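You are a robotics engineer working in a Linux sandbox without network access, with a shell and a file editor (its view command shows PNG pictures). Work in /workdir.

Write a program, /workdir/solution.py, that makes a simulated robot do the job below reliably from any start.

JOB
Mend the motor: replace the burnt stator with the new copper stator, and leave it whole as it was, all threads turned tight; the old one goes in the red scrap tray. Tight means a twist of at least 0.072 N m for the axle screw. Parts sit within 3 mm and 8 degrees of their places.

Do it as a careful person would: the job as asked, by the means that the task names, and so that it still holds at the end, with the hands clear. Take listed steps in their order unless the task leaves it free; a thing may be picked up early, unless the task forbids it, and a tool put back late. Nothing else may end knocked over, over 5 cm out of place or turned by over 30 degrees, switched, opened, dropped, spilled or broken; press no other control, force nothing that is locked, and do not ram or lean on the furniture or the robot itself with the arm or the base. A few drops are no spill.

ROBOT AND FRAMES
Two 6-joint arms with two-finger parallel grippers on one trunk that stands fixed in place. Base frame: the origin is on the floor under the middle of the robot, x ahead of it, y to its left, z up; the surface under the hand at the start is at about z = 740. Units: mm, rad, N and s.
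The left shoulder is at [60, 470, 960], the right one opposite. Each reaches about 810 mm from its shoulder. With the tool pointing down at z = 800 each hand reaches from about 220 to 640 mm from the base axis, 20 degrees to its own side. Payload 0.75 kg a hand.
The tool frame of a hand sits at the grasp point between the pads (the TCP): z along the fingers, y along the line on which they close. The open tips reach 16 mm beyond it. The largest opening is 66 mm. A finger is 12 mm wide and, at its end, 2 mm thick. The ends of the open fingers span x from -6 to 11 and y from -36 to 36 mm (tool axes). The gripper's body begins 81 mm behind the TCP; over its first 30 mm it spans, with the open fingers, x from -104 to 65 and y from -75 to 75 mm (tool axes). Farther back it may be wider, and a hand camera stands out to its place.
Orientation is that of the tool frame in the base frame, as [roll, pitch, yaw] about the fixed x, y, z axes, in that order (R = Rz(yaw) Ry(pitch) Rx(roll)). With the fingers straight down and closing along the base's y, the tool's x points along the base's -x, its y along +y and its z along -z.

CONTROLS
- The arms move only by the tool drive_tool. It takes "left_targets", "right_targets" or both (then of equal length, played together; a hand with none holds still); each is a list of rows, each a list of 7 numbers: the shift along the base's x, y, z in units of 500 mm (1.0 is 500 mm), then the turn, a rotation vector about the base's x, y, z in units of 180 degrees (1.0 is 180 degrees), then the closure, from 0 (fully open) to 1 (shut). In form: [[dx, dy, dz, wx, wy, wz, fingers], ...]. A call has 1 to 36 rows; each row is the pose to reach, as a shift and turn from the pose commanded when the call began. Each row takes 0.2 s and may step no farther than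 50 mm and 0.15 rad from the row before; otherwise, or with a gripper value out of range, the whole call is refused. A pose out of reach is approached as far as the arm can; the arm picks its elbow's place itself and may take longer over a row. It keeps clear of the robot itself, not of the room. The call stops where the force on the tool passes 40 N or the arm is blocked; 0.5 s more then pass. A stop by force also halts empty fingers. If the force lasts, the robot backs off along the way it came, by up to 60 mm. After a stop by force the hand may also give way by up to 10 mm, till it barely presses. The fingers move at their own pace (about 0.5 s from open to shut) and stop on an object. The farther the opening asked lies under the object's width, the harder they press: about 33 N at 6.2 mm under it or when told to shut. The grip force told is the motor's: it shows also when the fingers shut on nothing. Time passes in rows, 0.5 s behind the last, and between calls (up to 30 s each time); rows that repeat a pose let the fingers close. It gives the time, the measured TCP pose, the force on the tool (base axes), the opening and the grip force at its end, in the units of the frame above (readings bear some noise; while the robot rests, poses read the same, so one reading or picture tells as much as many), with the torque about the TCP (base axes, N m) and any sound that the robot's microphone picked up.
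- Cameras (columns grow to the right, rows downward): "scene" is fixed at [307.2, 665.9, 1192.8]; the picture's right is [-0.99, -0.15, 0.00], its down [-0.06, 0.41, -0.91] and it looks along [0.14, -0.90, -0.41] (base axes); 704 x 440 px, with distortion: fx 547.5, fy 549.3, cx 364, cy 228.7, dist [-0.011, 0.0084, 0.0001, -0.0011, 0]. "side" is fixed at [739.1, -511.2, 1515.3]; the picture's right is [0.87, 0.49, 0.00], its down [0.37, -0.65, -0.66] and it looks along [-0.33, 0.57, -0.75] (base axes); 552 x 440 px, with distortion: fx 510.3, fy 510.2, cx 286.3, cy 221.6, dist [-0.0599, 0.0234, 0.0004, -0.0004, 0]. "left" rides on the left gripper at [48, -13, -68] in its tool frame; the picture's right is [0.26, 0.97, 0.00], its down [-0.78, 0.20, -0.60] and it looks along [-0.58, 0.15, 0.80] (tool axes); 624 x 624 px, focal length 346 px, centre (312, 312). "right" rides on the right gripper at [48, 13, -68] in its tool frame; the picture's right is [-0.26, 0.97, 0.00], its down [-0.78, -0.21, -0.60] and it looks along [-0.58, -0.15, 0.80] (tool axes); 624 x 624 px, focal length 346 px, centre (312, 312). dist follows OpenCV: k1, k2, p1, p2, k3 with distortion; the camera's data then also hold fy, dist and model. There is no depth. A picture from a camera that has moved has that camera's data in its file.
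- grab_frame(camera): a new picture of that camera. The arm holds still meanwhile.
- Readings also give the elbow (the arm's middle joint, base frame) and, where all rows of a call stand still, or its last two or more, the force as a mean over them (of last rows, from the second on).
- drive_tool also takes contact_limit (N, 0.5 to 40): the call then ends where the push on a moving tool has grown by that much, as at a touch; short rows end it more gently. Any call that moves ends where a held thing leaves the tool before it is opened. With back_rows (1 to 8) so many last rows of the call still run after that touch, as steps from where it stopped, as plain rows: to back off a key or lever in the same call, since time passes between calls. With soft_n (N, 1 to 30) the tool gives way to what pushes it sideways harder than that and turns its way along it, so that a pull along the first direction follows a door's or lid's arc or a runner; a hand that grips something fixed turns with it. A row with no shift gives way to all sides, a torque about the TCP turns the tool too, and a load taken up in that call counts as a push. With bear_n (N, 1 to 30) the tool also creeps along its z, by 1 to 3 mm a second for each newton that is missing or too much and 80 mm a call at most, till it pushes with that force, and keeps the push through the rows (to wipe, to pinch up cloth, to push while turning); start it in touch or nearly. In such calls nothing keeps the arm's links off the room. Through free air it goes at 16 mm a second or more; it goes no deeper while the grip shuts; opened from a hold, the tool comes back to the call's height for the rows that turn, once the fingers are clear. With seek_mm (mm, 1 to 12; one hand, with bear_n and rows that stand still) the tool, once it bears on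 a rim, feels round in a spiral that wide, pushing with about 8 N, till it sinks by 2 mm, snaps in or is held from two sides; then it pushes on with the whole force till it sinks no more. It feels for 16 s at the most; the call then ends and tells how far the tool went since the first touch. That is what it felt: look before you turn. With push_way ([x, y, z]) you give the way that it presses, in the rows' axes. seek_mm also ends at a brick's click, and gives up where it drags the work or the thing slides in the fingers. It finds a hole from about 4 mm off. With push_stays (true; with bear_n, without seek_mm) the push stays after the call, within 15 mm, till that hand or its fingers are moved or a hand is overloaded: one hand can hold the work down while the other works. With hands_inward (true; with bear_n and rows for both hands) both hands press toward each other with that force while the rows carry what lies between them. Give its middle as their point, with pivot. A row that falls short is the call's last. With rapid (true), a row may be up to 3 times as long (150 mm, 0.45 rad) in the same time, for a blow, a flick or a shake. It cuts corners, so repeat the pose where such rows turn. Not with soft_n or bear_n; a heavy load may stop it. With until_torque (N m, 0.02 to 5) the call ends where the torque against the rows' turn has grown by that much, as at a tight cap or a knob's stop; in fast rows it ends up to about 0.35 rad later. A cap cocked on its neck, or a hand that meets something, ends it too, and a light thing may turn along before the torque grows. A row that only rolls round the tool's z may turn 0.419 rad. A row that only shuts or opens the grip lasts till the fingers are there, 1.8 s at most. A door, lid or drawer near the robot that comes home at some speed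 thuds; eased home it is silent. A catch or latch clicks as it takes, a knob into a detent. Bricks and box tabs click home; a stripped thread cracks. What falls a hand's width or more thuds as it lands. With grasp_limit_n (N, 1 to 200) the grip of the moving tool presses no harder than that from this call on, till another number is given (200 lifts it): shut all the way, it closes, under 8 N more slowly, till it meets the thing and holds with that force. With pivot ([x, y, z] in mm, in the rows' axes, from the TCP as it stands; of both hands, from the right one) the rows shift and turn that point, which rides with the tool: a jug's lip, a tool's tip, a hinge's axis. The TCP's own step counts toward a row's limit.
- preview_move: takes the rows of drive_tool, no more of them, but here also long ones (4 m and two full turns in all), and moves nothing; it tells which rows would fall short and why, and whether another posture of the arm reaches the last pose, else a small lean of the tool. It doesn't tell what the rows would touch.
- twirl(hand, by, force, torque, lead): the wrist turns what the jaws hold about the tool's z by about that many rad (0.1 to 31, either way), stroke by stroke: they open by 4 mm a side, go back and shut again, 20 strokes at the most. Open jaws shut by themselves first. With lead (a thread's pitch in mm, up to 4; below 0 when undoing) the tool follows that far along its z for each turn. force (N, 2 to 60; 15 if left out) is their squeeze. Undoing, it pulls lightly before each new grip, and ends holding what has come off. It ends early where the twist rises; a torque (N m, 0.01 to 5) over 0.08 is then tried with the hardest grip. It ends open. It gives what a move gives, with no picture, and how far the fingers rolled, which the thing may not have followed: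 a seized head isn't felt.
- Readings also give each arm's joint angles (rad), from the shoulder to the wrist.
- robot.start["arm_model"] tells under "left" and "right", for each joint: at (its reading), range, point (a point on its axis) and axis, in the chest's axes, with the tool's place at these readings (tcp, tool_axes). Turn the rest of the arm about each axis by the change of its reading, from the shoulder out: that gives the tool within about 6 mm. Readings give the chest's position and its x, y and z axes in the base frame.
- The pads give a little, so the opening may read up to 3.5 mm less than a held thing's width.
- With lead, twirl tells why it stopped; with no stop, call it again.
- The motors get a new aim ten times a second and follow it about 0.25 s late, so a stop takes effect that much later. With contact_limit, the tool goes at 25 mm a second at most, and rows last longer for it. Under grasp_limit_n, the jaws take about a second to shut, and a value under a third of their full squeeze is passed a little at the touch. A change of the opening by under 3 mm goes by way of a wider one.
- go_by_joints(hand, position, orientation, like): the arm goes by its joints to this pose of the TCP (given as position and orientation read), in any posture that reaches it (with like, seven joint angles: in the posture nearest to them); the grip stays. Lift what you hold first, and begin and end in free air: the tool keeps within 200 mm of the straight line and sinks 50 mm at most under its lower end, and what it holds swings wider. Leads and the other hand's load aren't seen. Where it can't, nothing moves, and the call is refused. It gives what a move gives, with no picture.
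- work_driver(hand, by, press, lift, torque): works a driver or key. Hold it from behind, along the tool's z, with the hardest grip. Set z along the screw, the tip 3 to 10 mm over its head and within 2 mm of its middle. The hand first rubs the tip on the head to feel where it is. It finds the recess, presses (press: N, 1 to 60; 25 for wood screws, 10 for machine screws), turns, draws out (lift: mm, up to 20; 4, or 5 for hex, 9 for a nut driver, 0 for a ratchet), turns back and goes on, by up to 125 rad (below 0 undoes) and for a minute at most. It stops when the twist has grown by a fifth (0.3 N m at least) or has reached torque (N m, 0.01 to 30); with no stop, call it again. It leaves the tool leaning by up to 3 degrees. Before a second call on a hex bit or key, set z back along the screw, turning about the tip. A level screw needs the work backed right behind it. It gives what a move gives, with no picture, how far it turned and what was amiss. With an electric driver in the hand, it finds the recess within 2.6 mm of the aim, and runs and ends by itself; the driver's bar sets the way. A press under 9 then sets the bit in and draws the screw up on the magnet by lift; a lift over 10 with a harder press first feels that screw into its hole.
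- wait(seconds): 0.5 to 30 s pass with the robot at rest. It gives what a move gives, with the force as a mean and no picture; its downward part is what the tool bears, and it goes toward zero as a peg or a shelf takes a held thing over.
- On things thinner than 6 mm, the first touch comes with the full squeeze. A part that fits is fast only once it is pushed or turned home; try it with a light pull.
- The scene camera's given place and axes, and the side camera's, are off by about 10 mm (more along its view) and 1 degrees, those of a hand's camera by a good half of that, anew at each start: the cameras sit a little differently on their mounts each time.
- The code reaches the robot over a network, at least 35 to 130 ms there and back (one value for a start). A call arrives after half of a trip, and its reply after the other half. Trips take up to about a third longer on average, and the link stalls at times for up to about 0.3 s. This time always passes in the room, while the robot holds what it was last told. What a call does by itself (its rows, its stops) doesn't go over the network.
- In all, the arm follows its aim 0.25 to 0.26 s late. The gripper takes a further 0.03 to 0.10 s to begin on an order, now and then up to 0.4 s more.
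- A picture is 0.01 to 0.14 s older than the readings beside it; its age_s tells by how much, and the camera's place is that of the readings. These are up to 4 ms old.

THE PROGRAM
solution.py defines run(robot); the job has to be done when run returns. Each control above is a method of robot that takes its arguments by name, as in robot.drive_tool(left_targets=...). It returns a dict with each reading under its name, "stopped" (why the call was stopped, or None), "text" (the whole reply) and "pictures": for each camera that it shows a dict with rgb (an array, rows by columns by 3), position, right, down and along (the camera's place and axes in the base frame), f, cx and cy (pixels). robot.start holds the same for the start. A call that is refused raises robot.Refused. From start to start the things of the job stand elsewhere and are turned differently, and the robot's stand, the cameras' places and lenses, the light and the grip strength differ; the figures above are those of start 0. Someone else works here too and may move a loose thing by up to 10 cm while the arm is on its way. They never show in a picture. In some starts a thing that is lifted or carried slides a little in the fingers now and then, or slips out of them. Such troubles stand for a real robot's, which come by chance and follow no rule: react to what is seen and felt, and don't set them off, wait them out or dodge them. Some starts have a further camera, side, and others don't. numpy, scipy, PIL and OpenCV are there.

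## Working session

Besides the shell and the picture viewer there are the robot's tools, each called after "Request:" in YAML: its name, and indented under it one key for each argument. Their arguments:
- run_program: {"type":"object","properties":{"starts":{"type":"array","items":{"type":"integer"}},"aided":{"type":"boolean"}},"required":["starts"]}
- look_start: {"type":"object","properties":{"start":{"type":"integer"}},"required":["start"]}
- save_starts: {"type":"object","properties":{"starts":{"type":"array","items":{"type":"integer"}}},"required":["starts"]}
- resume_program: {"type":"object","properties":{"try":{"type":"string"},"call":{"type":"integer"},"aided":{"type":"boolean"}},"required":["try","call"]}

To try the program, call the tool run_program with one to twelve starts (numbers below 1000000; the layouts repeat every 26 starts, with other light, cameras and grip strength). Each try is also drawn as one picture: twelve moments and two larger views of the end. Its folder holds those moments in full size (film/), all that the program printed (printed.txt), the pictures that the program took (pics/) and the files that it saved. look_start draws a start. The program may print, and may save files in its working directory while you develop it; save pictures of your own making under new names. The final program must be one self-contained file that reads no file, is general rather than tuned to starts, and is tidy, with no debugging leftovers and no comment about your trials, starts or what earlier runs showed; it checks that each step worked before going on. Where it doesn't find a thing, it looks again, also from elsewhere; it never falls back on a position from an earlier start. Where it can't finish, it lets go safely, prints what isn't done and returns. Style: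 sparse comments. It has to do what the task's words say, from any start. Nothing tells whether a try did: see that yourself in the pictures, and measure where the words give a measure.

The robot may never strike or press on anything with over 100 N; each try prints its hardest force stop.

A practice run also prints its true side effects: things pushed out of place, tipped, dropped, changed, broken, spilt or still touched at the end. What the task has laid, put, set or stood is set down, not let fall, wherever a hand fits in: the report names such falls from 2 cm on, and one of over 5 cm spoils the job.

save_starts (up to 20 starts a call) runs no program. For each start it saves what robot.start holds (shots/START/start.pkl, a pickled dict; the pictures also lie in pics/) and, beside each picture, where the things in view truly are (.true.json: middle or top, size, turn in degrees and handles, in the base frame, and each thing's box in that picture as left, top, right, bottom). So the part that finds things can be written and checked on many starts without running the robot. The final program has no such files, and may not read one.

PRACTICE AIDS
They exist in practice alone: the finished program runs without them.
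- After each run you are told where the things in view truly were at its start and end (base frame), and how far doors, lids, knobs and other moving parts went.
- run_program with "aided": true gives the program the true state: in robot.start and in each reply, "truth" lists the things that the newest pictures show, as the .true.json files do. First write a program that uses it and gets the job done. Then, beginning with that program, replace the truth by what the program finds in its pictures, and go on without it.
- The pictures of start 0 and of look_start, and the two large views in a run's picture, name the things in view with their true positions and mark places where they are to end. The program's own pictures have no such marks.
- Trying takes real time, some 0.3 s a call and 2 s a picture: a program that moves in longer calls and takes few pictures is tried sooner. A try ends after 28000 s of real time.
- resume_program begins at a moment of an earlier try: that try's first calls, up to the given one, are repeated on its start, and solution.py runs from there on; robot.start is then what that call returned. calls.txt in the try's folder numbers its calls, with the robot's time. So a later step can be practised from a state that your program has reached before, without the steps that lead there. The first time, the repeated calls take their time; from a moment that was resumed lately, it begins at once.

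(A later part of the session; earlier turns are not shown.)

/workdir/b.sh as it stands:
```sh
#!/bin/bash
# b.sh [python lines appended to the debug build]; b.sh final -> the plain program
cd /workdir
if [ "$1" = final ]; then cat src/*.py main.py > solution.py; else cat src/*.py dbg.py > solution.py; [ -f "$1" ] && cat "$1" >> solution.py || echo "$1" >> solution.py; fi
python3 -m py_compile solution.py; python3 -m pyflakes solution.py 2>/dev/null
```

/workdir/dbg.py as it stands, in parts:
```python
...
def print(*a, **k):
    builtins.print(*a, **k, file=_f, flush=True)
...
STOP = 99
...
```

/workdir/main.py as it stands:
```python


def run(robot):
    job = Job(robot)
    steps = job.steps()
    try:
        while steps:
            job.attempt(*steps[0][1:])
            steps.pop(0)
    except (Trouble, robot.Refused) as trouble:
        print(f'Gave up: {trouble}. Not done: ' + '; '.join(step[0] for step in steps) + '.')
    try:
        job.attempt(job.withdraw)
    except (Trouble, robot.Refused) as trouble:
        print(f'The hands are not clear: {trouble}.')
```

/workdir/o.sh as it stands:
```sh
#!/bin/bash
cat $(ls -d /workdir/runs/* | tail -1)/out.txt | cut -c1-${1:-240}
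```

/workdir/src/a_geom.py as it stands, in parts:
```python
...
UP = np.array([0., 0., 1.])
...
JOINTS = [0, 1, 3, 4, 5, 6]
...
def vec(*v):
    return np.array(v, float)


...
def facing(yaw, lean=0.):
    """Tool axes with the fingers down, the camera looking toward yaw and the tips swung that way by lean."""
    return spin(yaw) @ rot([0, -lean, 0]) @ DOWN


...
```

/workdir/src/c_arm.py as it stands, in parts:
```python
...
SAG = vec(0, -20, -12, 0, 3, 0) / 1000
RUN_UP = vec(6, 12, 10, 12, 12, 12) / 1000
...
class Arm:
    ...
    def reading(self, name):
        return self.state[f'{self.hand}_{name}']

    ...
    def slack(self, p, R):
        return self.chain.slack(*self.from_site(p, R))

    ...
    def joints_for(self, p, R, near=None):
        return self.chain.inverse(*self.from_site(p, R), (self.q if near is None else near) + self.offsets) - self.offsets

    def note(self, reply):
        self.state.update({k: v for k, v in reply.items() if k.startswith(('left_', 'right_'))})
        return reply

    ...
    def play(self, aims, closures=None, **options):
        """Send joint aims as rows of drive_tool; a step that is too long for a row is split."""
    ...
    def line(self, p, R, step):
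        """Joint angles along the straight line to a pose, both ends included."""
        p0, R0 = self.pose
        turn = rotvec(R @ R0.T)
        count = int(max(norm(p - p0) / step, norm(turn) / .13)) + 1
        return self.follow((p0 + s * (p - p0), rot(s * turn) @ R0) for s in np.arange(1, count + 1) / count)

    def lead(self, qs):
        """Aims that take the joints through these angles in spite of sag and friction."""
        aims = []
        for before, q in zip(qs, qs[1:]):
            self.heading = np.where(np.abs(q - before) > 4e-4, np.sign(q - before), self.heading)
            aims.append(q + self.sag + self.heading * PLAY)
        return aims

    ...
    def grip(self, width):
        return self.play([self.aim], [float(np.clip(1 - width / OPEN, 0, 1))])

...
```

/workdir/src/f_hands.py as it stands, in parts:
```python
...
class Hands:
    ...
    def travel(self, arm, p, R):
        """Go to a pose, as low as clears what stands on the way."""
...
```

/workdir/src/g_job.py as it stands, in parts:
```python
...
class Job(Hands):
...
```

```bash
cd /workdir && ./o.sh 170
```

```text
STEP 1 exp: call 34, 42 s, real 0 s
    #36 travel left 1 [-217.  498.  273.] yaw -0 lean 0 miss [-2. -2.  6.]
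    #37 travel right 2 [  0.   0. 125.] yaw 30 lean 0 miss [-1.  0.  1.]
back [  0.    -2.79 -21.26  -0.    24.04   0.  ]
land [ -1.5  18.1 -23.2   0.7  15.9  -3.9] aim [ -2.5 -34.   -6.   -4.   -2.   -4. ] [ 0.4  -0.64 -3.6 ]
land [ -0.8  16.3 -18.8  -0.7  11.5  -1. ] aim [ -2.5 -34.   -6.   -4.   -2.   -4. ] [ 0.39 -0.45 -3.92]
land [  0.   16.5 -21.1  -1.9  12.9   0.9] aim [ -2.5 -34.   -6.   -4.   -2.   -4. ] [ 0.4  -0.15 -3.32]
land [ 0.7  1.9  8.8 -1.5 -5.5  1.9] aim [ -2.5 -34.   -6.   -4.   -2.   -4. ] [-0.84 -0.58 -3.73]
wait [ 0.4  1.8  7.6 -1.5 -4.3  1.6] aim [ -2.5 -34.   -6.   -4.   -2.   -4. ] [-0.73 -0.68 -3.33]
back [  0.    -3.62 -32.97  -0.    36.59   0.  ]
land [ -0.3   1.  -14.4  -3.6   8.7   1.6] aim [ -2.5 -34.   -6.   -4.   -2.   -4. ] [1.53 0.07 3.72]
land [  0.2  19.  -24.3  -0.3  11.2   1. ] aim [ -2.5 -34.   -6.   -4.   -2.   -4. ] [ 0.71  0.65 -3.83]
land [  1.2  11.7 -41.6  -0.1  22.5   1.6] aim [ -2.5 -34.   -6.   -4.   -2.   -4. ] [1.99 2.5  5.62]
land [  0.7  12.4 -15.8  -0.9  11.4   0.5] aim [ -2.5 -34.   -6.   -4.   -2.   -4. ] [-0.3   0.05 -2.52]
wait [  0.7   9.6 -12.   -1.3   8.5   0.6] aim [ -2.5 -34.   -6.   -4.   -2.   -4. ] [-0.2   0.05 -2.03]
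j1 0 [ 1.1 12.5 -2.6 -3.1 -2.5 -0.7] aim [  0. -20. -12.   0.   3.   0.] [-0.24 -0.19 -6.53]
j1 5 [  0.6  10.1 -12.9  -1.1   9.9   0.5] aim [  0. -25. -12.   0.   3.   0.] [-0.3  -0.05 -2.02]
j1 10 [ 0.8  8.9 -1.7 -1.5 -2.2 -1. ] aim [  0. -30. -12.   0.   3.   0.] [-0.23  0.02 -4.73]
j1 15 [ 0.7  1.9 -0.9 -0.5  3.9  0.7] aim [  0. -35. -12.   0.   3.   0.] [-0.81 -0.25 -0.83]
j1 20 [ 0.5 -4.4  1.1 -0.2 -0.  -0.5] aim [  0. -40. -12.   0.   3.   0.] [0.01 0.35 2.24]
j1 25 [ 0.5 -3.6 -0.8 -0.2  6.2  0.4] aim [  0. -45. -12.   0.   3.   0.] [-0.69 -0.24  2.36]
j1 30 [ 0.7 -5.6 -9.2 -1.2 11.7  0.5] aim [  0. -50. -12.   0.   3.   0.] [0.04 0.28 6.04]
j1 25 [  0.4 -11.    5.1  -0.3  -2.5  -0.6] aim [  0. -45. -12.   0.   3.   0.] [0.32 0.46 4.93]
j1 20 [  0.9 -14.1   1.9  -2.7   2.3  -0. ] aim [  0. -40. -12.   0.   3.   0.] [0.44 0.37 7.71]
j1 15 [  1.  -11.6  -8.   -1.1   7.3   0.8] aim [  0. -35. -12.   0.   3.   0.] [0.86 1.19 9.21]
j1 10 [  1.2 -12.6  -7.1  -1.6   5.4   1.1] aim [  0. -30. -12.   0.   3.   0.] [1.07 1.39 9.5 ]
j1 5 [  1.1  -9.7 -15.6  -1.5  11.1   0.9] aim [  0. -25. -12.   0.   3.   0.] [ 1.38  1.6  10.4 ]
j1 0 [ 1.  -9.4 -2.  -1.6 -2.9  1.1] aim [  0. -20. -12.   0.   3.   0.] [1.34 1.46 6.1 ]
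j1 -5 [ 0.7 -6.2 -5.1 -1.6  6.2  0.6] aim [  0. -15. -12.   0.   3.   0.] [0.33 0.37 5.13]
j1 -10 [ 0.  -4.7  8.  -0.2 -6.7 -1.8] aim [  0. -10. -12.   0.   3.   0.] [0.09 0.04 0.35]
j1 -15 [ 0.3  3.1 -1.3 -0.1  5.1  0.2] aim [  0.  -5. -12.   0.   3.   0.] [-0.91 -0.55 -1.42]
j1 -20 [ 0.5  4.   2.4 -0.5 -1.4  0.6] aim [  0.   0. -12.   0.   3.   0.] [-0.62 -0.27 -3.03]
j1 -15 [ 0.3  2.3  3.3 -0.1  1.3  0.3] aim [  0.  -5. -12.   0.   3.   0.] [-1.02 -0.66 -2.32]
j1 -10 [ 0.3  3.3  0.  -0.1  3.6  0.3] aim [  0. -10. -12.   0.   3.   0.] [-0.92 -0.56 -1.92]
j1 -5 [  0.4   2.1 -15.8  -1.   11.6   0.2] aim [  0. -15. -12.   0.   3.   0.] [0.64 0.57 3.54]
j1 0 [  0.4   3.8 -15.   -0.6  11.    0.1] aim [  0. -20. -12.   0.   3.   0.] [0.43 0.47 2.25]
j2 0 [  0.5   3.2 -13.8  -0.6  10.4   0.3] aim [  0. -20. -12.   0.   3.   0.] [0.33 0.47 2.25]
j2 5 [  0.7   4.  -24.1  -1.   17.9   0.3] aim [  0. -20. -17.   0.   3.   0.] [0.75 0.89 4.84]
j2 10 [  0.5   7.3 -30.2   1.3  12.1   0.1] aim [  0. -20. -22.   0.   3.   0.] [2.17 2.49 4.82]
j2 15 [ -0.    1.5 -37.6   1.8  17.9  -0.6] aim [  0. -20. -27.   0.   3.   0.] [ 3.01  2.92 10.39]
j2 20 [  0.5  -0.3 -34.6   0.4  15.1  -0. ] aim [  0. -20. -32.   0.   3.   0.] [ 3.11  3.01 10.58]
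j2 25 [ -0.2   8.2 -65.    0.9  29.7  -1.1] aim [  0. -20. -37.   0.   3.   0.] [ 5.18  4.35 14.75]
j2 30 [ -0.9   5.6 -61.3   1.5  21.3  -1.7] aim [  0. -20. -42.   0.   3.   0.] [ 6.28  4.85 15.23]
j2 25 [ -0.9   9.2 -45.    1.4  10.7  -1.3] aim [  0. -20. -37.   0.   3.   0.] [5.12 3.91 8.16]
j2 20 [ -0.3  10.  -24.8  -0.3   1.2  -0.4] aim [  0. -20. -32.   0.   3.   0.] [3.25 2.36 1.6 ]
j2 15 [ -1.   10.5 -27.4   1.4  11.1  -1.3] aim [  0. -20. -27.   0.   3.   0.] [2.15 1.38 2.04]
j2 10 [ -1.1  10.6 -28.4   1.7   8.9  -1.5] aim [  0. -20. -22.   0.   3.   0.] [2.65 1.78 2.33]
j2 5 [ -1.5   7.9 -18.2   2.    2.3  -2.7] aim [  0. -20. -17.   0.   3.   0.] [2.33 1.26 0.83]
j2 0 [ -1.3   9.1 -23.6   1.4  13.8  -2.7] aim [  0. -20. -12.   0.   3.   0.] [1.34 0.48 1.76]
j2 -5 [-1.2 10.4 -5.6  1.3  3.8 -1.3] aim [  0. -20.  -7.   0.   3.   0.] [-0.23 -0.76 -4.41]
j2 -10 [-0.9 11.3 -7.7  0.6 11.3 -1.1] aim [  0. -20.  -2.   0.   3.   0.] [-1.13 -1.45 -4.29]
j2 -15 [-1.2 11.4  3.1  1.6  5.2 -1.3] aim [  0. -20.   3.   0.   3.   0.] [-2.06 -2.17 -7.56]
j2 -20 [-1.3 10.9  4.4  1.6  4.4 -1.5] aim [  0. -20.   8.   0.   3.   0.] [-2.06 -2.27 -7.66]
j2 -15 [-1.   8.9 24.2  0.3 -4.8 -0.9] aim [  0. -20.   3.   0.   3.   0.] [ -3.82  -3.81 -12.33]
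j2 -10 [-0.7  9.7 11.8 -0.3  3.8 -0.8] aim [  0. -20.  -2.   0.   3.   0.] [-3.09 -3.18 -9.15]
j2 -5 [-1.1  8.8  1.6 -0.2  5.7 -1.2] aim [  0. -20.  -7.   0.   3.   0.] [-1.45 -2.07 -5.58]
j2 0 [-1.   6.8  9.5 -0.3 -5.3 -0.8] aim [  0. -20. -12.   0.   3.   0.] [-0.96 -1.58 -6.8 ]
j4 0 [-1.   6.8  9.5 -0.3 -5.3 -0.8] aim [  0. -20. -12.   0.   3.   0.] [-0.96 -1.58 -6.8 ]
j4 5 [-0.5  5.9 19.8  0.4 -6.8 -0.4] aim [  0. -20. -12.   0.   8.   0.] [-2.69 -2.5  -9.37]
j4 10 [-1.6  8.5  6.9 -0.3  9.9 -1.7] aim [  0. -20. -12.   0.  13.   0.] [-2.77 -3.57 -6.95]
j4 15 [-1.3  5.7 11.2 -0.7  6.3 -1.4] aim [  0. -20. -12.   0.  18.   0.] [-2.77 -3.47 -6.66]
j4 20 [-1.   7.6  2.6  0.1 17.  -1.3] aim [  0. -20. -12.   0.  23.   0.] [-3.36 -3.45 -5.14]
j4 25 [ -1.    5.7 -11.7   0.7  36.2  -1.8] aim [  0. -20. -12.   0.  28.   0.] [-3.81 -3.71  0.27]
j4 30 [-1.5  4.9 -5.1  1.1 32.3 -2.2] aim [  0. -20. -12.   0.  33.   0.] [-4.13 -4.22 -1.22]
j4 25 [-0.8  3.4 -6.2  0.7 33.  -1.5] aim [  0. -20. -12.   0.  28.   0.] [-4.12 -3.81 -0.03]
j4 20 [-0.7  6.   0.8 -1.6 21.9 -0. ] aim [  0. -20. -12.   0.  23.   0.] [-3.55 -3.84 -3.64]
j4 15 [-0.2  3.  -4.8 -1.1 23.2  0.4] aim [  0. -20. -12.   0.  18.   0.] [-2.82 -2.73 -0.27]
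j4 10 [-0.3  4.  14.9 -1.1  2.5  0.8] aim [  0. -20. -12.   0.  13.   0.] [-2.98 -2.98 -6.76]
j4 5 [-0.3  6.   9.4 -0.2  0.7  1.7] aim [  0. -20. -12.   0.   8.   0.] [-2.06 -1.98 -6.28]
j4 0 [-0.2  3.3  7.  -1.1  1.9  0.9] aim [  0. -20. -12.   0.   3.   0.] [-1.54 -1.67 -4.  ]
j4 -5 [ -0.3   4.4  13.2  -1.3 -11.5   0.1] aim [  0. -20. -12.   0.  -2.   0.] [-0.56 -0.99 -6.52]
j4 -10 [-0.2  2.1  0.5 -1.  -4.7 -0.1] aim [  0. -20. -12.   0.  -7.   0.] [ 0.69  0.14 -1.35]
j4 -15 [-0.1  3.5 -7.6 -0.5 -5.3  1. ] aim [  0. -20. -12.   0. -12.   0.] [1.92 1.34 0.22]
j4 -20 [  0.3   4.6  -4.5  -2.1 -17.4  -0.3] aim [  0. -20. -12.   0. -17.   0.] [ 3.21  2.32 -1.32]
j4 -15 [  0.3   3.5  -2.   -2.1 -18.7  -0.3] aim [  0. -20. -12.   0. -12.   0.] [ 3.11  2.22 -1.42]
j4 -10 [ -0.2   5.5  -0.4  -2.3 -13.1   0.2] aim [  0. -20. -12.   0.  -7.   0.] [ 1.99  0.92 -3.08]
j4 -5 [ 0.   2.   0.7 -1.  -4.8  0.2] aim [  0. -20. -12.   0.  -2.   0.] [ 0.59  0.24 -1.35]
j4 0 [-0.4  3.4 -2.1 -0.8  2.7  1.6] aim [  0. -20. -12.   0.   3.   0.] [-0.11 -0.55 -1.33]
DONE call 110, 121 s, real 63 s
```

```bash
cd /workdir && cat > /tmp/x.py <<'E'
def exper(job):
    arm = job.right
    arm.grip(40)
    R = facing(job.heading)
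    for p in (vec(0,0,110), vec(-30,-25,110), vec(-100,-80,110)):
        job.travel(arm, p+15*UP, R)
        goal = arm.joints_for(p, R)
        print('goal', goal, 'slack', arm.slack(p,R))
        arm.sag = SAG.copy()
        def show(tag): print(tag, (1000*(arm.q-goal)).round(1), 'raw', (1000*(np.array(arm.reading('joint angles'))[JOINTS]-goal)).round(0), arm.p-p, arm.reading('contact_force'), '%.2f'%SPY.t)
        rise=12
        back = arm.joints_for(p + rise*UP, R, goal) - goal
        back = np.where(np.abs(back) > RUN_UP / 2, np.sign(back), 1) * np.maximum(np.abs(back), RUN_UP)
        for i in range(6):
            arm.play(arm.lead(arm.line(p + rise*UP, R, 25)[:-1] + [goal + back * s for s in (1, 1, .6, .25, 0)])); show('land')
            if i<2:
              for k in range(3): arm.note(SPY.wait(seconds=.5)); show('  wait')
        for i in range(4):
            arm.play(arm.lead(arm.line(p + rise*UP, R, 25)[:-1] + [goal + back * s for s in (1, 1, 1, .85,.7,.55,.4,.3,.2,.1,.05, 0)])); show('slow')
_steps = Job.steps
Job.steps = lambda self: _steps(self)[:1] + [('exp', types.MethodType(exper, self))]
RESUME=('032_start6',1); STOP=2
E
./b.sh /tmp/x.py
```

```text
(no output)
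```

Request:
resume_program:
  try: "032_start6"
  call: 34
  aided: true

```text
start 6: the program ran to its end; ended at 140 s after 53 calls; force stops 0; side effects: none; picture: runs/034_start6/film.png
truly, at the start (base frame, mm): copper stator middle [540.0, -235.0, 749.0], turned 57.0 degrees; rotor bell middle [515.0, -100.0, 792.0], turned -90.0 degrees; brass cup washer middle [515.0, -100.0, 812.0], turned -90.0 degrees; axle screw middle [515.0, -100.0, 811.0], turned -90.0 degrees; scrap top [412.0, 165.0, 744.0], turned -80.0 degrees; red scrap tray middle [412.0, 165.0, 756.0], turned -80.0 degrees; stator holder middle [530.0, 115.0, 749.0], turned -90.0 degrees; yellow screwdriver middle [605.0, -389.0, 824.0], turned -66.0 degrees; screwdriver holder middle [597.0, -371.0, 768.0], turned -66.0 degrees
truly, at the end (base frame, mm): copper stator middle [540.0, -235.0, 749.0], turned 57.0 degrees; ball bearing middle [515.0, -100.0, 798.0], turned -90.0 degrees; rotor bell middle [515.0, -100.0, 792.0], turned -90.0 degrees; brass cup washer middle [515.0, -100.0, 812.0], turned -90.0 degrees; axle screw middle [515.0, -100.0, 811.0], turned -90.0 degrees; burnt stator middle [515.0, -100.0, 784.0], turned -90.0 degrees; scrap top [412.0, 165.0, 744.0], turned -80.0 degrees; yellow screwdriver middle [605.0, -389.0, 824.0], turned -66.0 degrees; screwdriver holder middle [597.0, -371.0, 768.0], turned -66.0 degrees; stator holder middle [530.0, 115.0, 749.0], turned -90.0 degrees; motor leaflet middle [773.0, -152.0, 873.0], turned -89.0 degrees; red scrap tray middle [412.0, 165.0, 756.0], turned -80.0 degrees
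```

```bash
cd /workdir && ./o.sh 170 | grep -v '#.*wait'
```

```text
STEP 1 exp: call 34, 42 s, real 0 s
    #36 travel left 1 [-217.  498.  273.] yaw -0 lean 0 miss [-1. -0.  7.]
    #37 travel right 2 [  0.   0. 125.] yaw 30 lean 0 miss [-1.  0.  1.]
goal [ 0.69  1.    0.61 -0.02  1.51  0.21] slack 13.80114567110229
land [ -0.6  16.7 -18.6  -0.1   8.6  -2.7] raw [  0.  17. -20.  -2.  10.  -2.] [ 0.59  0.05 -4.22] [15.5, 13.2, -0.8] 53.00
  wait [ -0.7  16.1 -18.3  -0.1   9.   -2.9] raw [  0.  17. -20.  -2.  10.  -2.] [ 0.6  -0.05 -3.92] [14.9, 13.3, -1.8] 54.10
  wait [ -0.7  15.  -16.9  -0.3   7.7  -2.9] raw [  0.  16. -20.  -2.  10.  -2.] [ 0.69 -0.05 -3.73] [14.5, 12.0, -1.2] 55.20
  wait [ -0.9  16.3 -19.7  -0.3   9.2  -3.1] raw [  0.  16. -20.  -2.  10.  -2.] [ 0.9  -0.05 -3.63] [13.4, 11.7, -1.5] 56.30
land [-0.1  8.8 -6.7 -1.2 -0.1  0. ] raw [ 0.  9. -8. -2.  1. -0.] [ 0.59  0.14 -3.14] [15.2, 13.9, -2.2] 57.90
  wait [-0.3  7.5 -6.8 -1.1  1.3 -0.3] raw [ 0.  7. -8. -2.  1. -0.] [ 0.59 -0.06 -2.34] [16.2, 13.0, -1.5] 59.10
  wait [-0.3  7.4 -7.6 -1.1  2.2 -0.3] raw [ 0.  7. -6. -2.  1. -0.] [ 0.59 -0.06 -2.04] [14.8, 12.0, -1.0] 60.20
  wait [ 0.   5.1 -3.4 -2.6 -1.4  0.2] raw [ 0.  5. -6. -2.  1. -0.] [ 0.69 -0.06 -1.95] [14.0, 12.3, -1.5] 61.40
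land [ -0.7  13.  -13.2  -1.1   7.3  -0.7] raw [  0.  10. -10.   0.   5.  -0.] [ 0.39 -0.45 -3.62] [16.1, 14.9, -1.5] 63.00
land [-0.2  6.1  1.8 -1.7  1.3  0.9] raw [ 0.  7.  1. -2.  1.  1.] [-0.74 -1.17 -4.11] [12.3, 9.8, -2.8] 64.60
land [ -0.6  13.9 -18.   -1.1  11.2   0.2] raw [  0.  14. -20.  -2.  12.   1.] [ 0.5  -0.35 -2.72] [13.6, 11.8, -1.8] 66.20
land [  0.   13.2 -34.6  -2.2  23.6   2.6] raw [  0.  10. -33.  -2.  22.   3.] [1.25 0.49 2.65] [-1.6, -1.8, -2.0] 67.80
slow [ 0.8 10.2 -7.  -4.6  1.5 -1.9] raw [ 0. 10. -8. -5.  3. -2.] [ 0.38 -0.27 -3.85] [15.6, 13.5, -0.5] 70.90
slow [  1.8  23.4 -32.4  -3.2  20.5  -3.5] raw [  1.  21. -29.  -3.  19.  -2.] [ 0.01  0.55 -4.02] [16.3, 14.2, 0.2] 73.90
slow [  0.9  13.2 -23.2  -3.1  12.3  -3.2] raw [  1.  14. -26.  -3.  14.  -2.] [ 0.92  0.66 -0.75] [13.7, 11.0, -0.9] 77.00
slow [-0.3  5.2  2.7 -2.2 -5.7  3. ] raw [ 0.  5.  1. -3. -6.  3.] [ 0.37 -0.48 -3.84] [16.7, 14.1, -1.8] 80.00
    #54 travel right 1 [-30. -25. 125.] yaw 30 lean 0 miss [ 1.  0. -0.]
goal [ 0.69  0.79  1.02 -0.02  1.31  0.21] slack 52.31668225481417
land [-2.1  5.1 -8.7  0.7  1.8 -5.2] raw [-1.  4. -8.  0.  2. -4.] [ 1.78  0.16 -0.28] [0.5, 1.1, 2.0] 82.90
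  wait [-1.8  5.  -7.3 -1.3  1.  -4.4] raw [-1.  5. -6. -2. -0. -4.] [ 1.78 -0.15 -0.59] [0.3, 0.1, 3.0] 84.00
  wait [-1.8  5.  -7.3 -1.3  1.  -4.4] raw [-1.  5. -6. -2. -0. -4.] [ 1.78 -0.15 -0.59] [0.0, -0.4, 1.9] 85.10
  wait [-2.   5.  -6.4 -1.3  0.  -4.5] raw [-1.  5. -6. -2. -0. -4.] [ 1.78 -0.25 -0.88] [-0.9, -0.6, 2.7] 86.20
land [ -2.1   4.8 -10.1   2.2  10.5  -5.7] raw [ -1.   5. -10.   2.  11.  -6.] [ 0.58 -0.42  0.35] [-3.4, -2.8, 2.2] 87.80
  wait [ -2.2   5.2 -10.6   2.2  10.5  -5.8] raw [ -1.   5. -10.   2.   9.  -6.] [ 0.68 -0.42  0.25] [-3.2, -2.1, 2.2] 88.90
  wait [-2.3  5.1 -9.8  2.2  9.8 -5.9] raw [ -1.   5. -10.   2.   9.  -6.] [ 0.68 -0.53  0.05] [-3.8, -2.9, 2.5] 90.00
  wait [-2.3  5.3 -9.5  2.2  9.3 -5.9] raw [ -1.   5. -10.   2.   9.  -6.] [ 0.68 -0.53 -0.15] [-3.2, -2.8, 1.3] 91.10
land [-0.5 -1.9  1.5  2.2 -3.5  1.1] raw [ 1. -2.  3.  2. -3.  1.] [0.28 0.45 0.62] [-0.6, -0.1, 2.5] 92.80
land [-1.1  0.1 -3.7  3.6  1.4  0.1] raw [-1. -2. -1.  4. -0.  0.] [0.49 0.56 1.03] [-0.2, 0.6, 2.9] 94.40
land [ 1.8  2.3 -2.7 -1.5 -0.7  4.3] raw [ 2.  4. -4. -2. -0.  5.] [ 0.08  0.93 -0.48] [-2.8, -0.6, 2.3] 96.00
land [  0.3   3.  -10.7  -4.    9.1   1.3] raw [ 1.  2. -8. -5.  7.  1.] [0.99 0.06 1.51] [-0.7, -0.8, 2.6] 97.60
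slow [-1.7 -0.2  0.1 -3.8 -2.7 -0.5] raw [-1. -0. -1. -3. -2.  1.] [ 1.47 -0.96  0.1 ] [0.6, 1.6, 3.2] 100.70
slow [-0.9  2.8  0.1  2.2  2.2 -6.4] raw [-1.  2.  3.  0. -0. -6.] [-0.54 -0.55 -1.54] [-6.2, -4.8, 0.5] 103.70
slow [-1.1 -2.4  5.8 -4.2 -3.1 -1.9] raw [-1. -0.  3. -5. -0. -2.] [ 0.36 -1.56 -0.38] [-4.4, -2.8, 1.3] 106.80
slow [-1.9  1.6 -7.2  0.9  4.8 -5.1] raw [ -1.   4. -10.   0.   7.  -4.] [ 1.19 -0.13  1.22] [-0.8, -0.6, 2.6] 109.80
    #71 travel right 1 [-100.  -80.  125.] yaw 30 lean 0 miss [ 2. -2.  1.]
goal [ 0.7   0.48  1.57 -0.02  1.07  0.21] slack 139.76066566371367
land [-4.9  1.3 -5.3  3.1  6.6 -4.5] raw [-3.  1. -5.  2.  8. -4.] [ 1.35 -1.07  0.8 ] [-2.3, -2.1, 1.7] 112.90
  wait [-5.3  1.9 -5.6  3.1  6.3 -4.9] raw [-5.  1. -5.  2.  6. -4.] [ 1.55 -1.17  0.6 ] [-2.2, -0.5, 1.6] 114.00
  wait [-5.5  2.3 -5.8  3.1  6.2 -5.1] raw [-5.  3. -5.  2.  6. -4.] [ 1.65 -1.17  0.5 ] [-1.8, -1.1, 1.8] 115.10
  wait [-5.   2.6 -5.9  2.   6.2 -4.1] raw [-5.  3. -5.  2.  6. -4.] [ 1.65 -1.17  0.4 ] [-2.4, -1.4, 2.0] 116.20
land [ -3.4  -5.1   0.7   1.2  -1.9 -10.9] raw [ -3.  -6.  -0.   2.  -1. -11.] [ 1.37 -0.59  2.16] [-1.1, -0.8, 3.1] 117.90
  wait [-4.3 -1.2  0.4 -3.3  0.4 -9.7] raw [-3. -1. -0. -3.  1. -8.] [ 1.54 -2.    0.48] [-2.9, -1.8, 1.9] 119.00
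  wait [-4.3 -1.1  0.5 -3.3  0.2 -9.7] raw [-3. -1. -0. -3.  1. -8.] [ 1.54 -2.    0.38] [-3.3, -1.9, 1.0] 120.10
  wait [-4.3 -0.9  0.6 -3.3 -0.1 -9.7] raw [-3. -1. -0. -3.  1. -8.] [ 1.54 -2.    0.28] [-1.7, -1.6, 1.0] 121.20
land [-0.7 -0.6 -9.3 -4.5  4.7 -1.7] raw [-0. -1. -9. -3.  3. -1.] [2.48 0.6  2.74] [0.6, 1.4, 2.5] 122.80
land [-1.8 -3.2 -5.3  1.8  5.2 -5.8] raw [-2. -2. -5.  2.  4. -6.] [1.18 0.32 2.87] [0.7, 0.2, 3.1] 124.50
land [ 1.9 -0.9 -7.  -0.1  1.9 -2.1] raw [ 4. -1. -7.  0.  3. -1.] [1.09 1.99 2.25] [0.0, 0.9, 3.5] 126.10
land [ 0.2 -4.   1.4 -2.9 -4.9 -0.3] raw [-0. -4.  2. -3. -4. -1.] [0.97 0.28 1.45] [-0.3, 0.7, 2.9] 127.70
slow [-1.6 -2.4 -1.7  0.3  0.1 -3.8] raw [-0. -2. -0.  0. -1. -3.] [1.07 0.   1.57] [-0.6, 1.6, 1.5] 130.80
slow [-1.5 -2.9 -1.6 -0.6 -3.5 -4.2] raw [-0. -2. -2. -2. -3. -3.] [1.68 0.39 1.75] [0.9, 0.7, 3.4] 133.80
slow [-1.2 -0.1  0.3 -1.2 -0.9 -5.6] raw [-0. -1. -0. -2.  1. -6.] [ 0.56 -0.51 -0.02] [-4.2, -3.1, 1.3] 136.80
slow [ 0.1 -2.  -3.9 -0.2 -0.   0.2] raw [-0. -2. -4.  0. -1. -1.] [1.18 0.99 1.96] [0.4, -0.2, 3.1] 139.90
DONE call 87, 140 s, real 58 s
```

```bash
cd /workdir && cat > /tmp/x.py <<'E'
def exper(job):
    arm = job.right
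    arm.grip(40)
    R = facing(job.heading)
    for p in (vec(0,0,110),):
        job.travel(arm, p+15*UP, R)
        goal = arm.joints_for(p, R)
        print('goal', goal, 'slack', arm.slack(p,R))
        arm.sag = SAG.copy()
        def show(tag): print(tag, (1000*(arm.q-goal)).round(1), arm.p-p, arm.reading('contact_force'), '%.2f'%SPY.t)
        rise=12
        back = arm.joints_for(p + rise*UP, R, goal) - goal
        back = np.where(np.abs(back) > RUN_UP / 2, np.sign(back), 1) * np.maximum(np.abs(back), RUN_UP)
        for i in range(8):
            arm.play(arm.lead(arm.line(p + rise*UP, R, 25)[:-1] + [goal + back * s for s in (1, 1, .6, .25, 0)])); show('land')
        for i in range(6):
            arm.play([arm.aim]); show('same')
        for i in range(6):
            arm.play([arm.aim+[0,0,0,0,0,1e-3*(-1)**i]]); show('tiny roll')
        for i in range(10):
            arm.play([arm.aim+[2e-4*(-1)**i,0,0,0,0,0]]); show('tiny')
        for i in range(6):
            arm.play(arm.lead(arm.line(p + rise*UP, R, 25)[:-1] + [goal + back * s for s in (1, 1, .6, .25, 0, 0, 0)])); show('land+')
        for i in range(6):
            arm.play(arm.lead(arm.line(p + rise*UP, R, 25)[:-1] + [goal + back * s for s in (1, 1, .6, .25, 0)]), contact_limit=40); show('limit')
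_steps = Job.steps
Job.steps = lambda self: _steps(self)[:1] + [('exp', types.MethodType(exper, self))]
RESUME=('032_start2',1); STOP=2
E
./b.sh /tmp/x.py
```

```text
(no output)
```

Request:
resume_program:
  try: "032_start2"
  call: 34
  aided: true

```text
start 2: the program ran to its end; ended at 108 s after 45 calls; force stops 0; side effects: none; picture: runs/035_start2/film.png
truly, at the start (base frame, mm): copper stator middle [527.0, -3.0, 754.0], turned 79.0 degrees; rotor bell middle [465.0, -50.0, 792.0], turned -90.0 degrees; brass cup washer middle [465.0, -50.0, 812.0], turned -90.0 degrees; axle screw middle [465.0, -50.0, 811.0], turned -90.0 degrees; burnt stator middle [465.0, -50.0, 784.0], turned -90.0 degrees; scrap top [350.0, 138.0, 744.0], turned -114.0 degrees; yellow screwdriver middle [415.0, -273.0, 824.0], turned -61.0 degrees; red scrap tray middle [350.0, 138.0, 756.0], turned -114.0 degrees; screwdriver holder middle [405.0, -256.0, 768.0], turned -61.0 degrees; stator holder middle [480.0, 165.0, 749.0], turned -90.0 degrees; motor leaflet middle [730.0, -150.0, 873.0], turned -102.0 degrees
truly, at the end (base frame, mm): copper stator middle [527.0, -3.0, 754.0], turned 79.0 degrees; ball bearing middle [465.0, -50.0, 798.0], turned -90.0 degrees; rotor bell middle [465.0, -50.0, 792.0], turned -90.0 degrees; brass cup washer middle [465.0, -50.0, 812.0], turned -90.0 degrees; axle screw middle [465.0, -50.0, 811.0], turned -90.0 degrees; burnt stator middle [465.0, -50.0, 784.0], turned -90.0 degrees; scrap top [350.0, 138.0, 744.0], turned -114.0 degrees; yellow screwdriver middle [415.0, -273.0, 824.0], turned -61.0 degrees; screwdriver holder middle [405.0, -256.0, 768.0], turned -61.0 degrees; stator holder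 middle [480.0, 165.0, 749.0], turned -90.0 degrees; red scrap tray middle [350.0, 138.0, 756.0], turned -114.0 degrees; motor leaflet middle [730.0, -150.0, 873.0], turned -102.0 degrees
```

```bash
cd /workdir && ./o.sh 170 | grep -v '#.*wait'; sed -i "s/032_start2/032_start6/" /tmp/x.py; ./b.sh /tmp/x.py
```

```text
STEP 1 exp: call 34, 42 s, real 0 s
    #36 travel left 1 [-166.  452.  274.] yaw -0 lean 0 miss [-2.  0.  6.]
    #37 travel right 2 [  0.   0. 125.] yaw 60 lean 0 miss [-1.  0. -0.]
goal [ 0.84  1.03  0.56 -0.09  1.55 -0.34] slack 10.038474247052477
land [-0.3  5.9 -7.1 -0.4  3.7 -3.3] [ 0.26 -0.08 -1.32] [13.1, 14.3, -0.7] 53.20
land [-1.6  4.2  4.2 -0.4 -6.  -3.8] [ 0.66 -0.78 -3.72] [14.7, 16.5, -2.0] 54.80
land [-0.   6.2 -0.9 -4.5  0.1 -0.7] [ 0.34 -0.99 -3.39] [14.7, 16.7, -2.0] 56.40
land [ -0.2   8.6 -25.5  -4.1  15.2  -0.3] [1.56 0.27 2.61] [10.8, 12.2, 0.3] 58.10
land [ -1.4  11.2 -10.6   0.9   4.5  -2.5] [ 0.57 -0.38 -3.4 ] [14.6, 16.5, -1.5] 59.70
land [ 0.1  9.5 -6.9 -1.   1.9 -0.8] [ 0.16 -0.08 -3.53] [14.5, 16.4, -2.1] 61.30
land [-2.   6.5 -1.  -0.  -3.9 -2.3] [ 1.07 -0.58 -3.52] [15.0, 15.5, -1.1] 62.90
land [ -0.    4.6 -10.2  -1.   10.4   1.4] [-0.16 -0.48  0.37] [1.7, 1.6, -1.6] 64.40
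same [ -0.    5.9 -13.4  -1.   12.3   1.2] [-0.06 -0.38  0.57] [2.1, 1.5, -2.2] 65.20
same [ -0.1   5.9 -14.2  -1.9  12.7   2.1] [ 0.14 -0.49  0.75] [2.7, 2.3, -2.0] 66.00
same [ -0.2   4.1 -12.2  -1.6  11.7   2.1] [ 0.14 -0.48  1.26] [1.9, 2.3, -1.4] 66.80
same [ -0.3   4.7 -14.1  -1.6  12.9   1.9] [ 0.24 -0.49  1.46] [2.0, 2.9, -1.6] 67.50
same [ -0.5   5.3 -15.9  -1.6  14.1   1.6] [ 0.34 -0.49  1.66] [2.0, 2.5, -1.8] 68.40
same [ -0.6   8.7 -21.3  -1.6  16.1   1.3] [ 0.65 -0.29  1.26] [2.4, 3.1, -1.8] 69.20
tiny roll [ -1.    6.9 -18.1  -0.9  12.7   0.2] [ 0.86 -0.2   1.37] [8.2, 9.3, 0.1] 70.00
tiny roll [ -1.    6.9 -18.4  -0.9  13.    0.2] [ 0.86 -0.2   1.47] [7.0, 9.8, -0.1] 70.70
tiny roll [ -1.1   7.5 -20.   -0.9  14.    0. ] [ 0.96 -0.2   1.57] [8.2, 9.0, -0.1] 71.50
tiny roll [ -1.1   7.5 -20.3  -0.9  14.3  -0. ] [ 0.96 -0.2   1.67] [7.7, 8.7, -0.3] 72.30
tiny roll [ -0.6   6.9 -19.3  -2.8  13.3   0.5] [ 1.05 -0.21  1.73] [1.9, 2.5, -1.7] 73.10
tiny roll [ -0.4   4.8 -16.9  -2.8  13.    0.7] [ 0.85 -0.3   2.23] [1.4, 2.2, -1.3] 73.90
tiny [ -0.8   1.9 -11.6  -2.2   8.6   0.7] [ 0.95 -0.3   2.35] [2.0, 2.2, -0.8] 74.60
tiny [ -0.9   2.5 -13.4  -2.2   9.9   0.5] [ 1.06 -0.3   2.55] [2.2, 2.5, -0.7] 75.40
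tiny [-0.9  1.3 -9.  -2.2  6.7  0.8] [ 0.95 -0.4   1.95] [10.7, 12.2, 0.1] 76.20
tiny [-0.9  1.3 -9.  -2.2  6.7  0.8] [ 0.95 -0.4   1.95] [9.5, 11.8, 0.0] 77.00
tiny [-0.9  1.3 -9.3 -2.2  7.   0.8] [ 0.95 -0.4   2.05] [9.4, 12.0, 0.2] 77.80
tiny [ -1.    1.9 -10.8  -2.2   7.9   0.6] [ 1.06 -0.4   2.15] [-2.7, -3.5, -3.5] 78.50
tiny [ -1.2   2.5 -12.7  -2.2   9.2   0.3] [ 1.16 -0.4   2.35] [-3.3, -3.1, -2.2] 79.30
tiny [ -1.2   2.5 -13.3  -2.2   9.8   0.3] [ 1.16 -0.4   2.55] [-2.8, -2.9, -2.0] 80.10
tiny [ -1.3   3.1 -15.2  -2.2  11.    0. ] [ 1.26 -0.4   2.75] [-2.2, -1.4, -2.9] 80.90
tiny [ -1.5   0.8 -11.5  -1.5   7.7   0.1] [ 1.36 -0.3   2.96] [-2.3, -1.8, -1.3] 81.70
land+ [ 0.1  6.4 -4.9 -2.9  2.7  2.2] [ 0.25 -0.49 -2.27] [13.2, 13.8, -1.6] 83.70
land+ [-0.9  8.  -4.4  0.9  1.8  2.3] [ 0.06 -0.47 -3.4 ] [15.0, 16.6, -1.2] 85.60
land+ [-0.6  3.4  7.9 -2.9 -7.6 -2.6] [ 0.35 -0.98 -4.37] [13.0, 14.2, -2.7] 87.60
land+ [-0.7  2.8  4.1 -2.3 -5.1 -3. ] [ 0.55 -0.69 -2.86] [10.6, 11.4, -1.4] 89.60
land+ [  0.6   7.  -12.1  -3.8   5.5  -0.6] [ 0.76  0.19 -0.48] [12.5, 13.2, -0.2] 91.70
land+ [-1.7  0.3 10.9 -2.3 -9.4 -2.5] [ 0.75 -1.28 -3.46] [13.4, 15.2, -0.9] 93.70
limit [-1.   1.   8.5 -0.4 -7.  -3. ] [ 0.15 -0.77 -3.12] [1.8, 3.2, -4.2] 96.20
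limit [ -2.4  -2.4  17.2  -2.3 -13.2  -3.9] [ 0.85 -1.78 -3.76] [4.8, 5.7, -3.4] 98.60
limit [ 0.5  8.7 -6.4 -3.9  4.5 -0.6] [ 0.04 -0.69 -3.18] [13.5, 15.0, -1.0] 101.00
limit [-1.1  2.4  7.5 -0.4 -7.1  0.8] [ 0.26 -0.77 -3.62] [14.5, 16.1, -2.5] 103.20
limit [-1.5  6.2 -1.4  3.1 -0.1 -2.2] [-0.03 -0.46 -3.26] [15.2, 16.6, -1.0] 105.50
limit [-2.7 10.1 -9.7  0.2  6.7 -0.9] [ 0.85 -1.37 -3.01] [13.5, 15.6, -1.6] 107.80
DONE call 79, 108 s, real 42 s
```

Request:
resume_program:
  try: "032_start6"
  call: 34
  aided: true

```text
start 6: the program ran to its end; ended at 109 s after 45 calls; force stops 0; side effects: none; picture: runs/036_start6/film.png
truly, at the start (base frame, mm): copper stator middle [540.0, -235.0, 749.0], turned 57.0 degrees; rotor bell middle [515.0, -100.0, 792.0], turned -90.0 degrees; brass cup washer middle [515.0, -100.0, 812.0], turned -90.0 degrees; axle screw middle [515.0, -100.0, 811.0], turned -90.0 degrees; scrap top [412.0, 165.0, 744.0], turned -80.0 degrees; red scrap tray middle [412.0, 165.0, 756.0], turned -80.0 degrees; stator holder middle [530.0, 115.0, 749.0], turned -90.0 degrees; yellow screwdriver middle [605.0, -389.0, 824.0], turned -66.0 degrees; screwdriver holder middle [597.0, -371.0, 768.0], turned -66.0 degrees
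truly, at the end (base frame, mm): copper stator middle [540.0, -235.0, 749.0], turned 57.0 degrees; ball bearing middle [515.0, -100.0, 798.0], turned -90.0 degrees; rotor bell middle [515.0, -100.0, 792.0], turned -90.0 degrees; brass cup washer middle [515.0, -100.0, 812.0], turned -90.0 degrees; axle screw middle [515.0, -100.0, 811.0], turned -90.0 degrees; burnt stator middle [515.0, -100.0, 784.0], turned -90.0 degrees; scrap top [412.0, 165.0, 744.0], turned -80.0 degrees; stator holder middle [530.0, 115.0, 749.0], turned -90.0 degrees; motor leaflet middle [773.0, -152.0, 873.0], turned -89.0 degrees; yellow screwdriver middle [605.0, -389.0, 824.0], turned -66.0 degrees; red scrap tray middle [412.0, 165.0, 756.0], turned -80.0 degrees; screwdriver holder middle [597.0, -371.0, 768.0], turned -66.0 degrees
```

```bash
cd /workdir && ./o.sh 170 | grep -v '#.*wait'
```

```text
STEP 1 exp: call 34, 42 s, real 0 s
    #36 travel left 1 [-217.  498.  273.] yaw -0 lean 0 miss [-1. -0.  7.]
    #37 travel right 2 [  0.   0. 125.] yaw 30 lean 0 miss [-1.  1.  1.]
goal [ 0.69  1.    0.61 -0.02  1.51  0.21] slack 13.80114567110229
land [ -1.6  14.9 -17.   -0.3   7.9  -0.7] [ 0.99 -0.45 -3.63] [11.1, 9.4, -1.3] 53.00
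land [  1.3  15.8 -28.7  -3.7  17.5   3.2] [ 0.73  0.66 -0.65] [6.2, 5.3, -1.9] 54.60
land [  1.9  13.7 -16.3  -4.   10.3   1.9] [-0.2   0.24 -3.13] [5.8, 5.1, -3.5] 56.40
land [-0.8  9.5 -8.2  1.1 11.4 -1.1] [-1.02 -1.15 -3.09] [-0.5, 0.2, -3.6] 58.00
land [ -0.6  17.5 -24.1  -1.1  13.6  -0.8] [ 0.81 -0.04 -3.03] [16.5, 13.3, -1.2] 59.70
land [ -1.9  13.  -19.1   2.5  10.2  -4.2] [ 0.91 -0.04 -1.92] [15.2, 12.9, -0.9] 61.30
land [ -0.9  14.8 -32.2   1.9  18.6  -3.4] [1.34 0.88 0.96] [13.3, 10.6, 0.0] 62.90
land [  1.9  11.5 -39.5  -2.5  17.9  -3.4] [2.38 2.79 5.1 ] [9.7, 8.5, 0.1] 64.70
same [  1.9  14.3 -39.3  -1.9  17.9  -4.4] [2.07 2.68 3.42] [10.6, 10.5, 0.1] 65.60
same [  1.8  13.7 -38.2  -1.9  17.3  -4.5] [2.07 2.58 3.42] [10.6, 8.6, 0.9] 66.40
same [  1.8  13.7 -38.5  -1.9  17.6  -4.5] [2.07 2.58 3.52] [9.6, 8.1, 0.2] 67.20
same [  1.8  13.7 -38.5  -1.9  17.6  -4.5] [2.07 2.58 3.52] [9.5, 8.1, -0.4] 68.00
same [  1.7  11.5 -34.4  -2.1  14.8  -3.5] [2.07 2.48 3.61] [9.0, 8.5, -0.2] 68.80
same [  1.7  11.4 -34.7  -2.1  15.2  -3.5] [2.07 2.48 3.71] [9.0, 8.2, -0.4] 69.80
tiny roll [  1.8  12.4 -15.1  -2.6   6.9  -3.2] [ 0.1   0.74 -2.74] [12.0, 10.5, -0.9] 70.70
tiny roll [ 1.7  9.2 -9.7 -3.1  2.8 -3.2] [ 0.2   0.63 -2.45] [8.4, 7.8, -1.3] 71.50
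tiny roll [  1.6   9.7 -11.5  -3.1   4.   -3.3] [ 0.3   0.64 -2.25] [8.4, 7.0, -1.8] 72.40
tiny roll [ 0.9 10.1 -8.6 -2.7  2.7 -3. ] [ 0.19  0.13 -3.34] [16.0, 13.9, -1.4] 73.20
tiny roll [ 0.7  9.5 -7.8 -2.7  2.5 -3.1] [ 0.19  0.03 -3.24] [16.4, 13.2, -1.2] 74.00
tiny roll [ 0.6  8.9 -7.3 -2.7  2.6 -3.3] [ 0.19 -0.06 -3.04] [3.0, 3.1, -4.0] 74.80
tiny [ 0.1  6.7 -4.5 -2.6  2.1 -3.8] [ 0.18 -0.46 -2.54] [1.1, 2.2, -3.8] 75.60
tiny [-1.3  6.7 -7.6 -3.   3.1 -5.2] [ 1.09 -0.85 -1.65] [-0.3, -0.3, -3.3] 76.50
tiny [-1.4  7.2 -9.6 -3.   4.6 -5.3] [ 1.2  -0.85 -1.35] [0.4, -0.3, -2.7] 77.30
tiny [-1.7  4.3  3.1 -2.6 -3.2 -5.4] [ 0.57 -1.47 -3.44] [15.8, 13.4, -0.9] 78.10
tiny [-1.7  3.1  4.5 -2.6 -3.4 -5.4] [ 0.47 -1.57 -3.14] [13.5, 11.4, -0.4] 78.90
tiny [-1.8  3.6  2.8 -2.6 -2.2 -5.6] [ 0.57 -1.56 -2.94] [12.4, 10.3, -0.9] 79.70
tiny [-1.4  2.8  3.4 -2.6 -2.  -5.2] [ 0.37 -1.46 -2.64] [11.7, 9.6, -0.9] 80.50
tiny [-1.4  0.1  7.6 -3.  -5.5 -5.1] [ 0.47 -1.47 -2.35] [10.6, 9.2, -1.0] 81.40
tiny [-1.4  0.1  7.1 -3.  -4.9 -5.1] [ 0.47 -1.47 -2.15] [10.2, 9.8, -1.6] 82.20
tiny [-1.8 -0.4  7.3 -3.  -4.7 -5.5] [ 0.57 -1.66 -1.95] [4.4, 3.6, -3.3] 83.00
land+ [ 1.7  6.7 -7.3 -4.   8.2 -2.3] [-0.71 -0.36 -1.73] [16.3, 13.3, -1.0] 85.00
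land+ [ -0.5   8.1 -18.4  -0.3  16.1  -2.8] [ 0.12 -0.33  0.77] [1.7, 1.3, -2.6] 87.10
land+ [-1.4  5.7 -0.9 -2.3  1.6  0.7] [ 0.27 -1.46 -3.03] [10.5, 9.1, -0.5] 89.10
land+ [  0.4  11.  -13.   -1.7   6.2   2.3] [ 0.4   0.14 -2.54] [14.7, 13.3, -1.2] 91.20
land+ [-0.5  6.3 -1.5  0.5 -0.1 -0.5] [-0.12 -0.36 -3.22] [17.2, 13.6, -1.5] 93.20
land+ [ -1.9  14.4 -16.    0.9   8.3  -0.1] [ 0.79 -0.55 -3.62] [16.1, 13.8, -1.2] 95.20
limit [  0.   12.9 -24.4  -3.2   8.8   3. ] [ 2.03  0.86 -0.27] [13.5, 11.5, -0.5] 97.30
limit [-0.6  5.9 -1.4 -3.1 -2.1  0.7] [ 0.68 -0.67 -3.05] [10.0, 7.9, -2.8] 99.40
limit [-1.4  6.4 -1.1 -2.6 -1.2 -6.2] [ 0.67 -1.17 -3.44] [16.2, 13.7, -1.3] 101.90
limit [-1.2  1.7 11.1  0.8 -6.1  1.9] [-0.75 -1.27 -4.31] [15.1, 13.0, -1.1] 104.30
limit [ 0.1  4.3 -1.  -1.5  1.8  1.2] [-0.32 -0.56 -2.23] [16.0, 13.4, -0.4] 106.80
limit [  1.3  21.5 -31.5  -4.2  16.7   1.2] [ 0.92  0.65 -3.14] [15.9, 14.6, -0.8] 109.30
DONE call 79, 109 s, real 47 s
```

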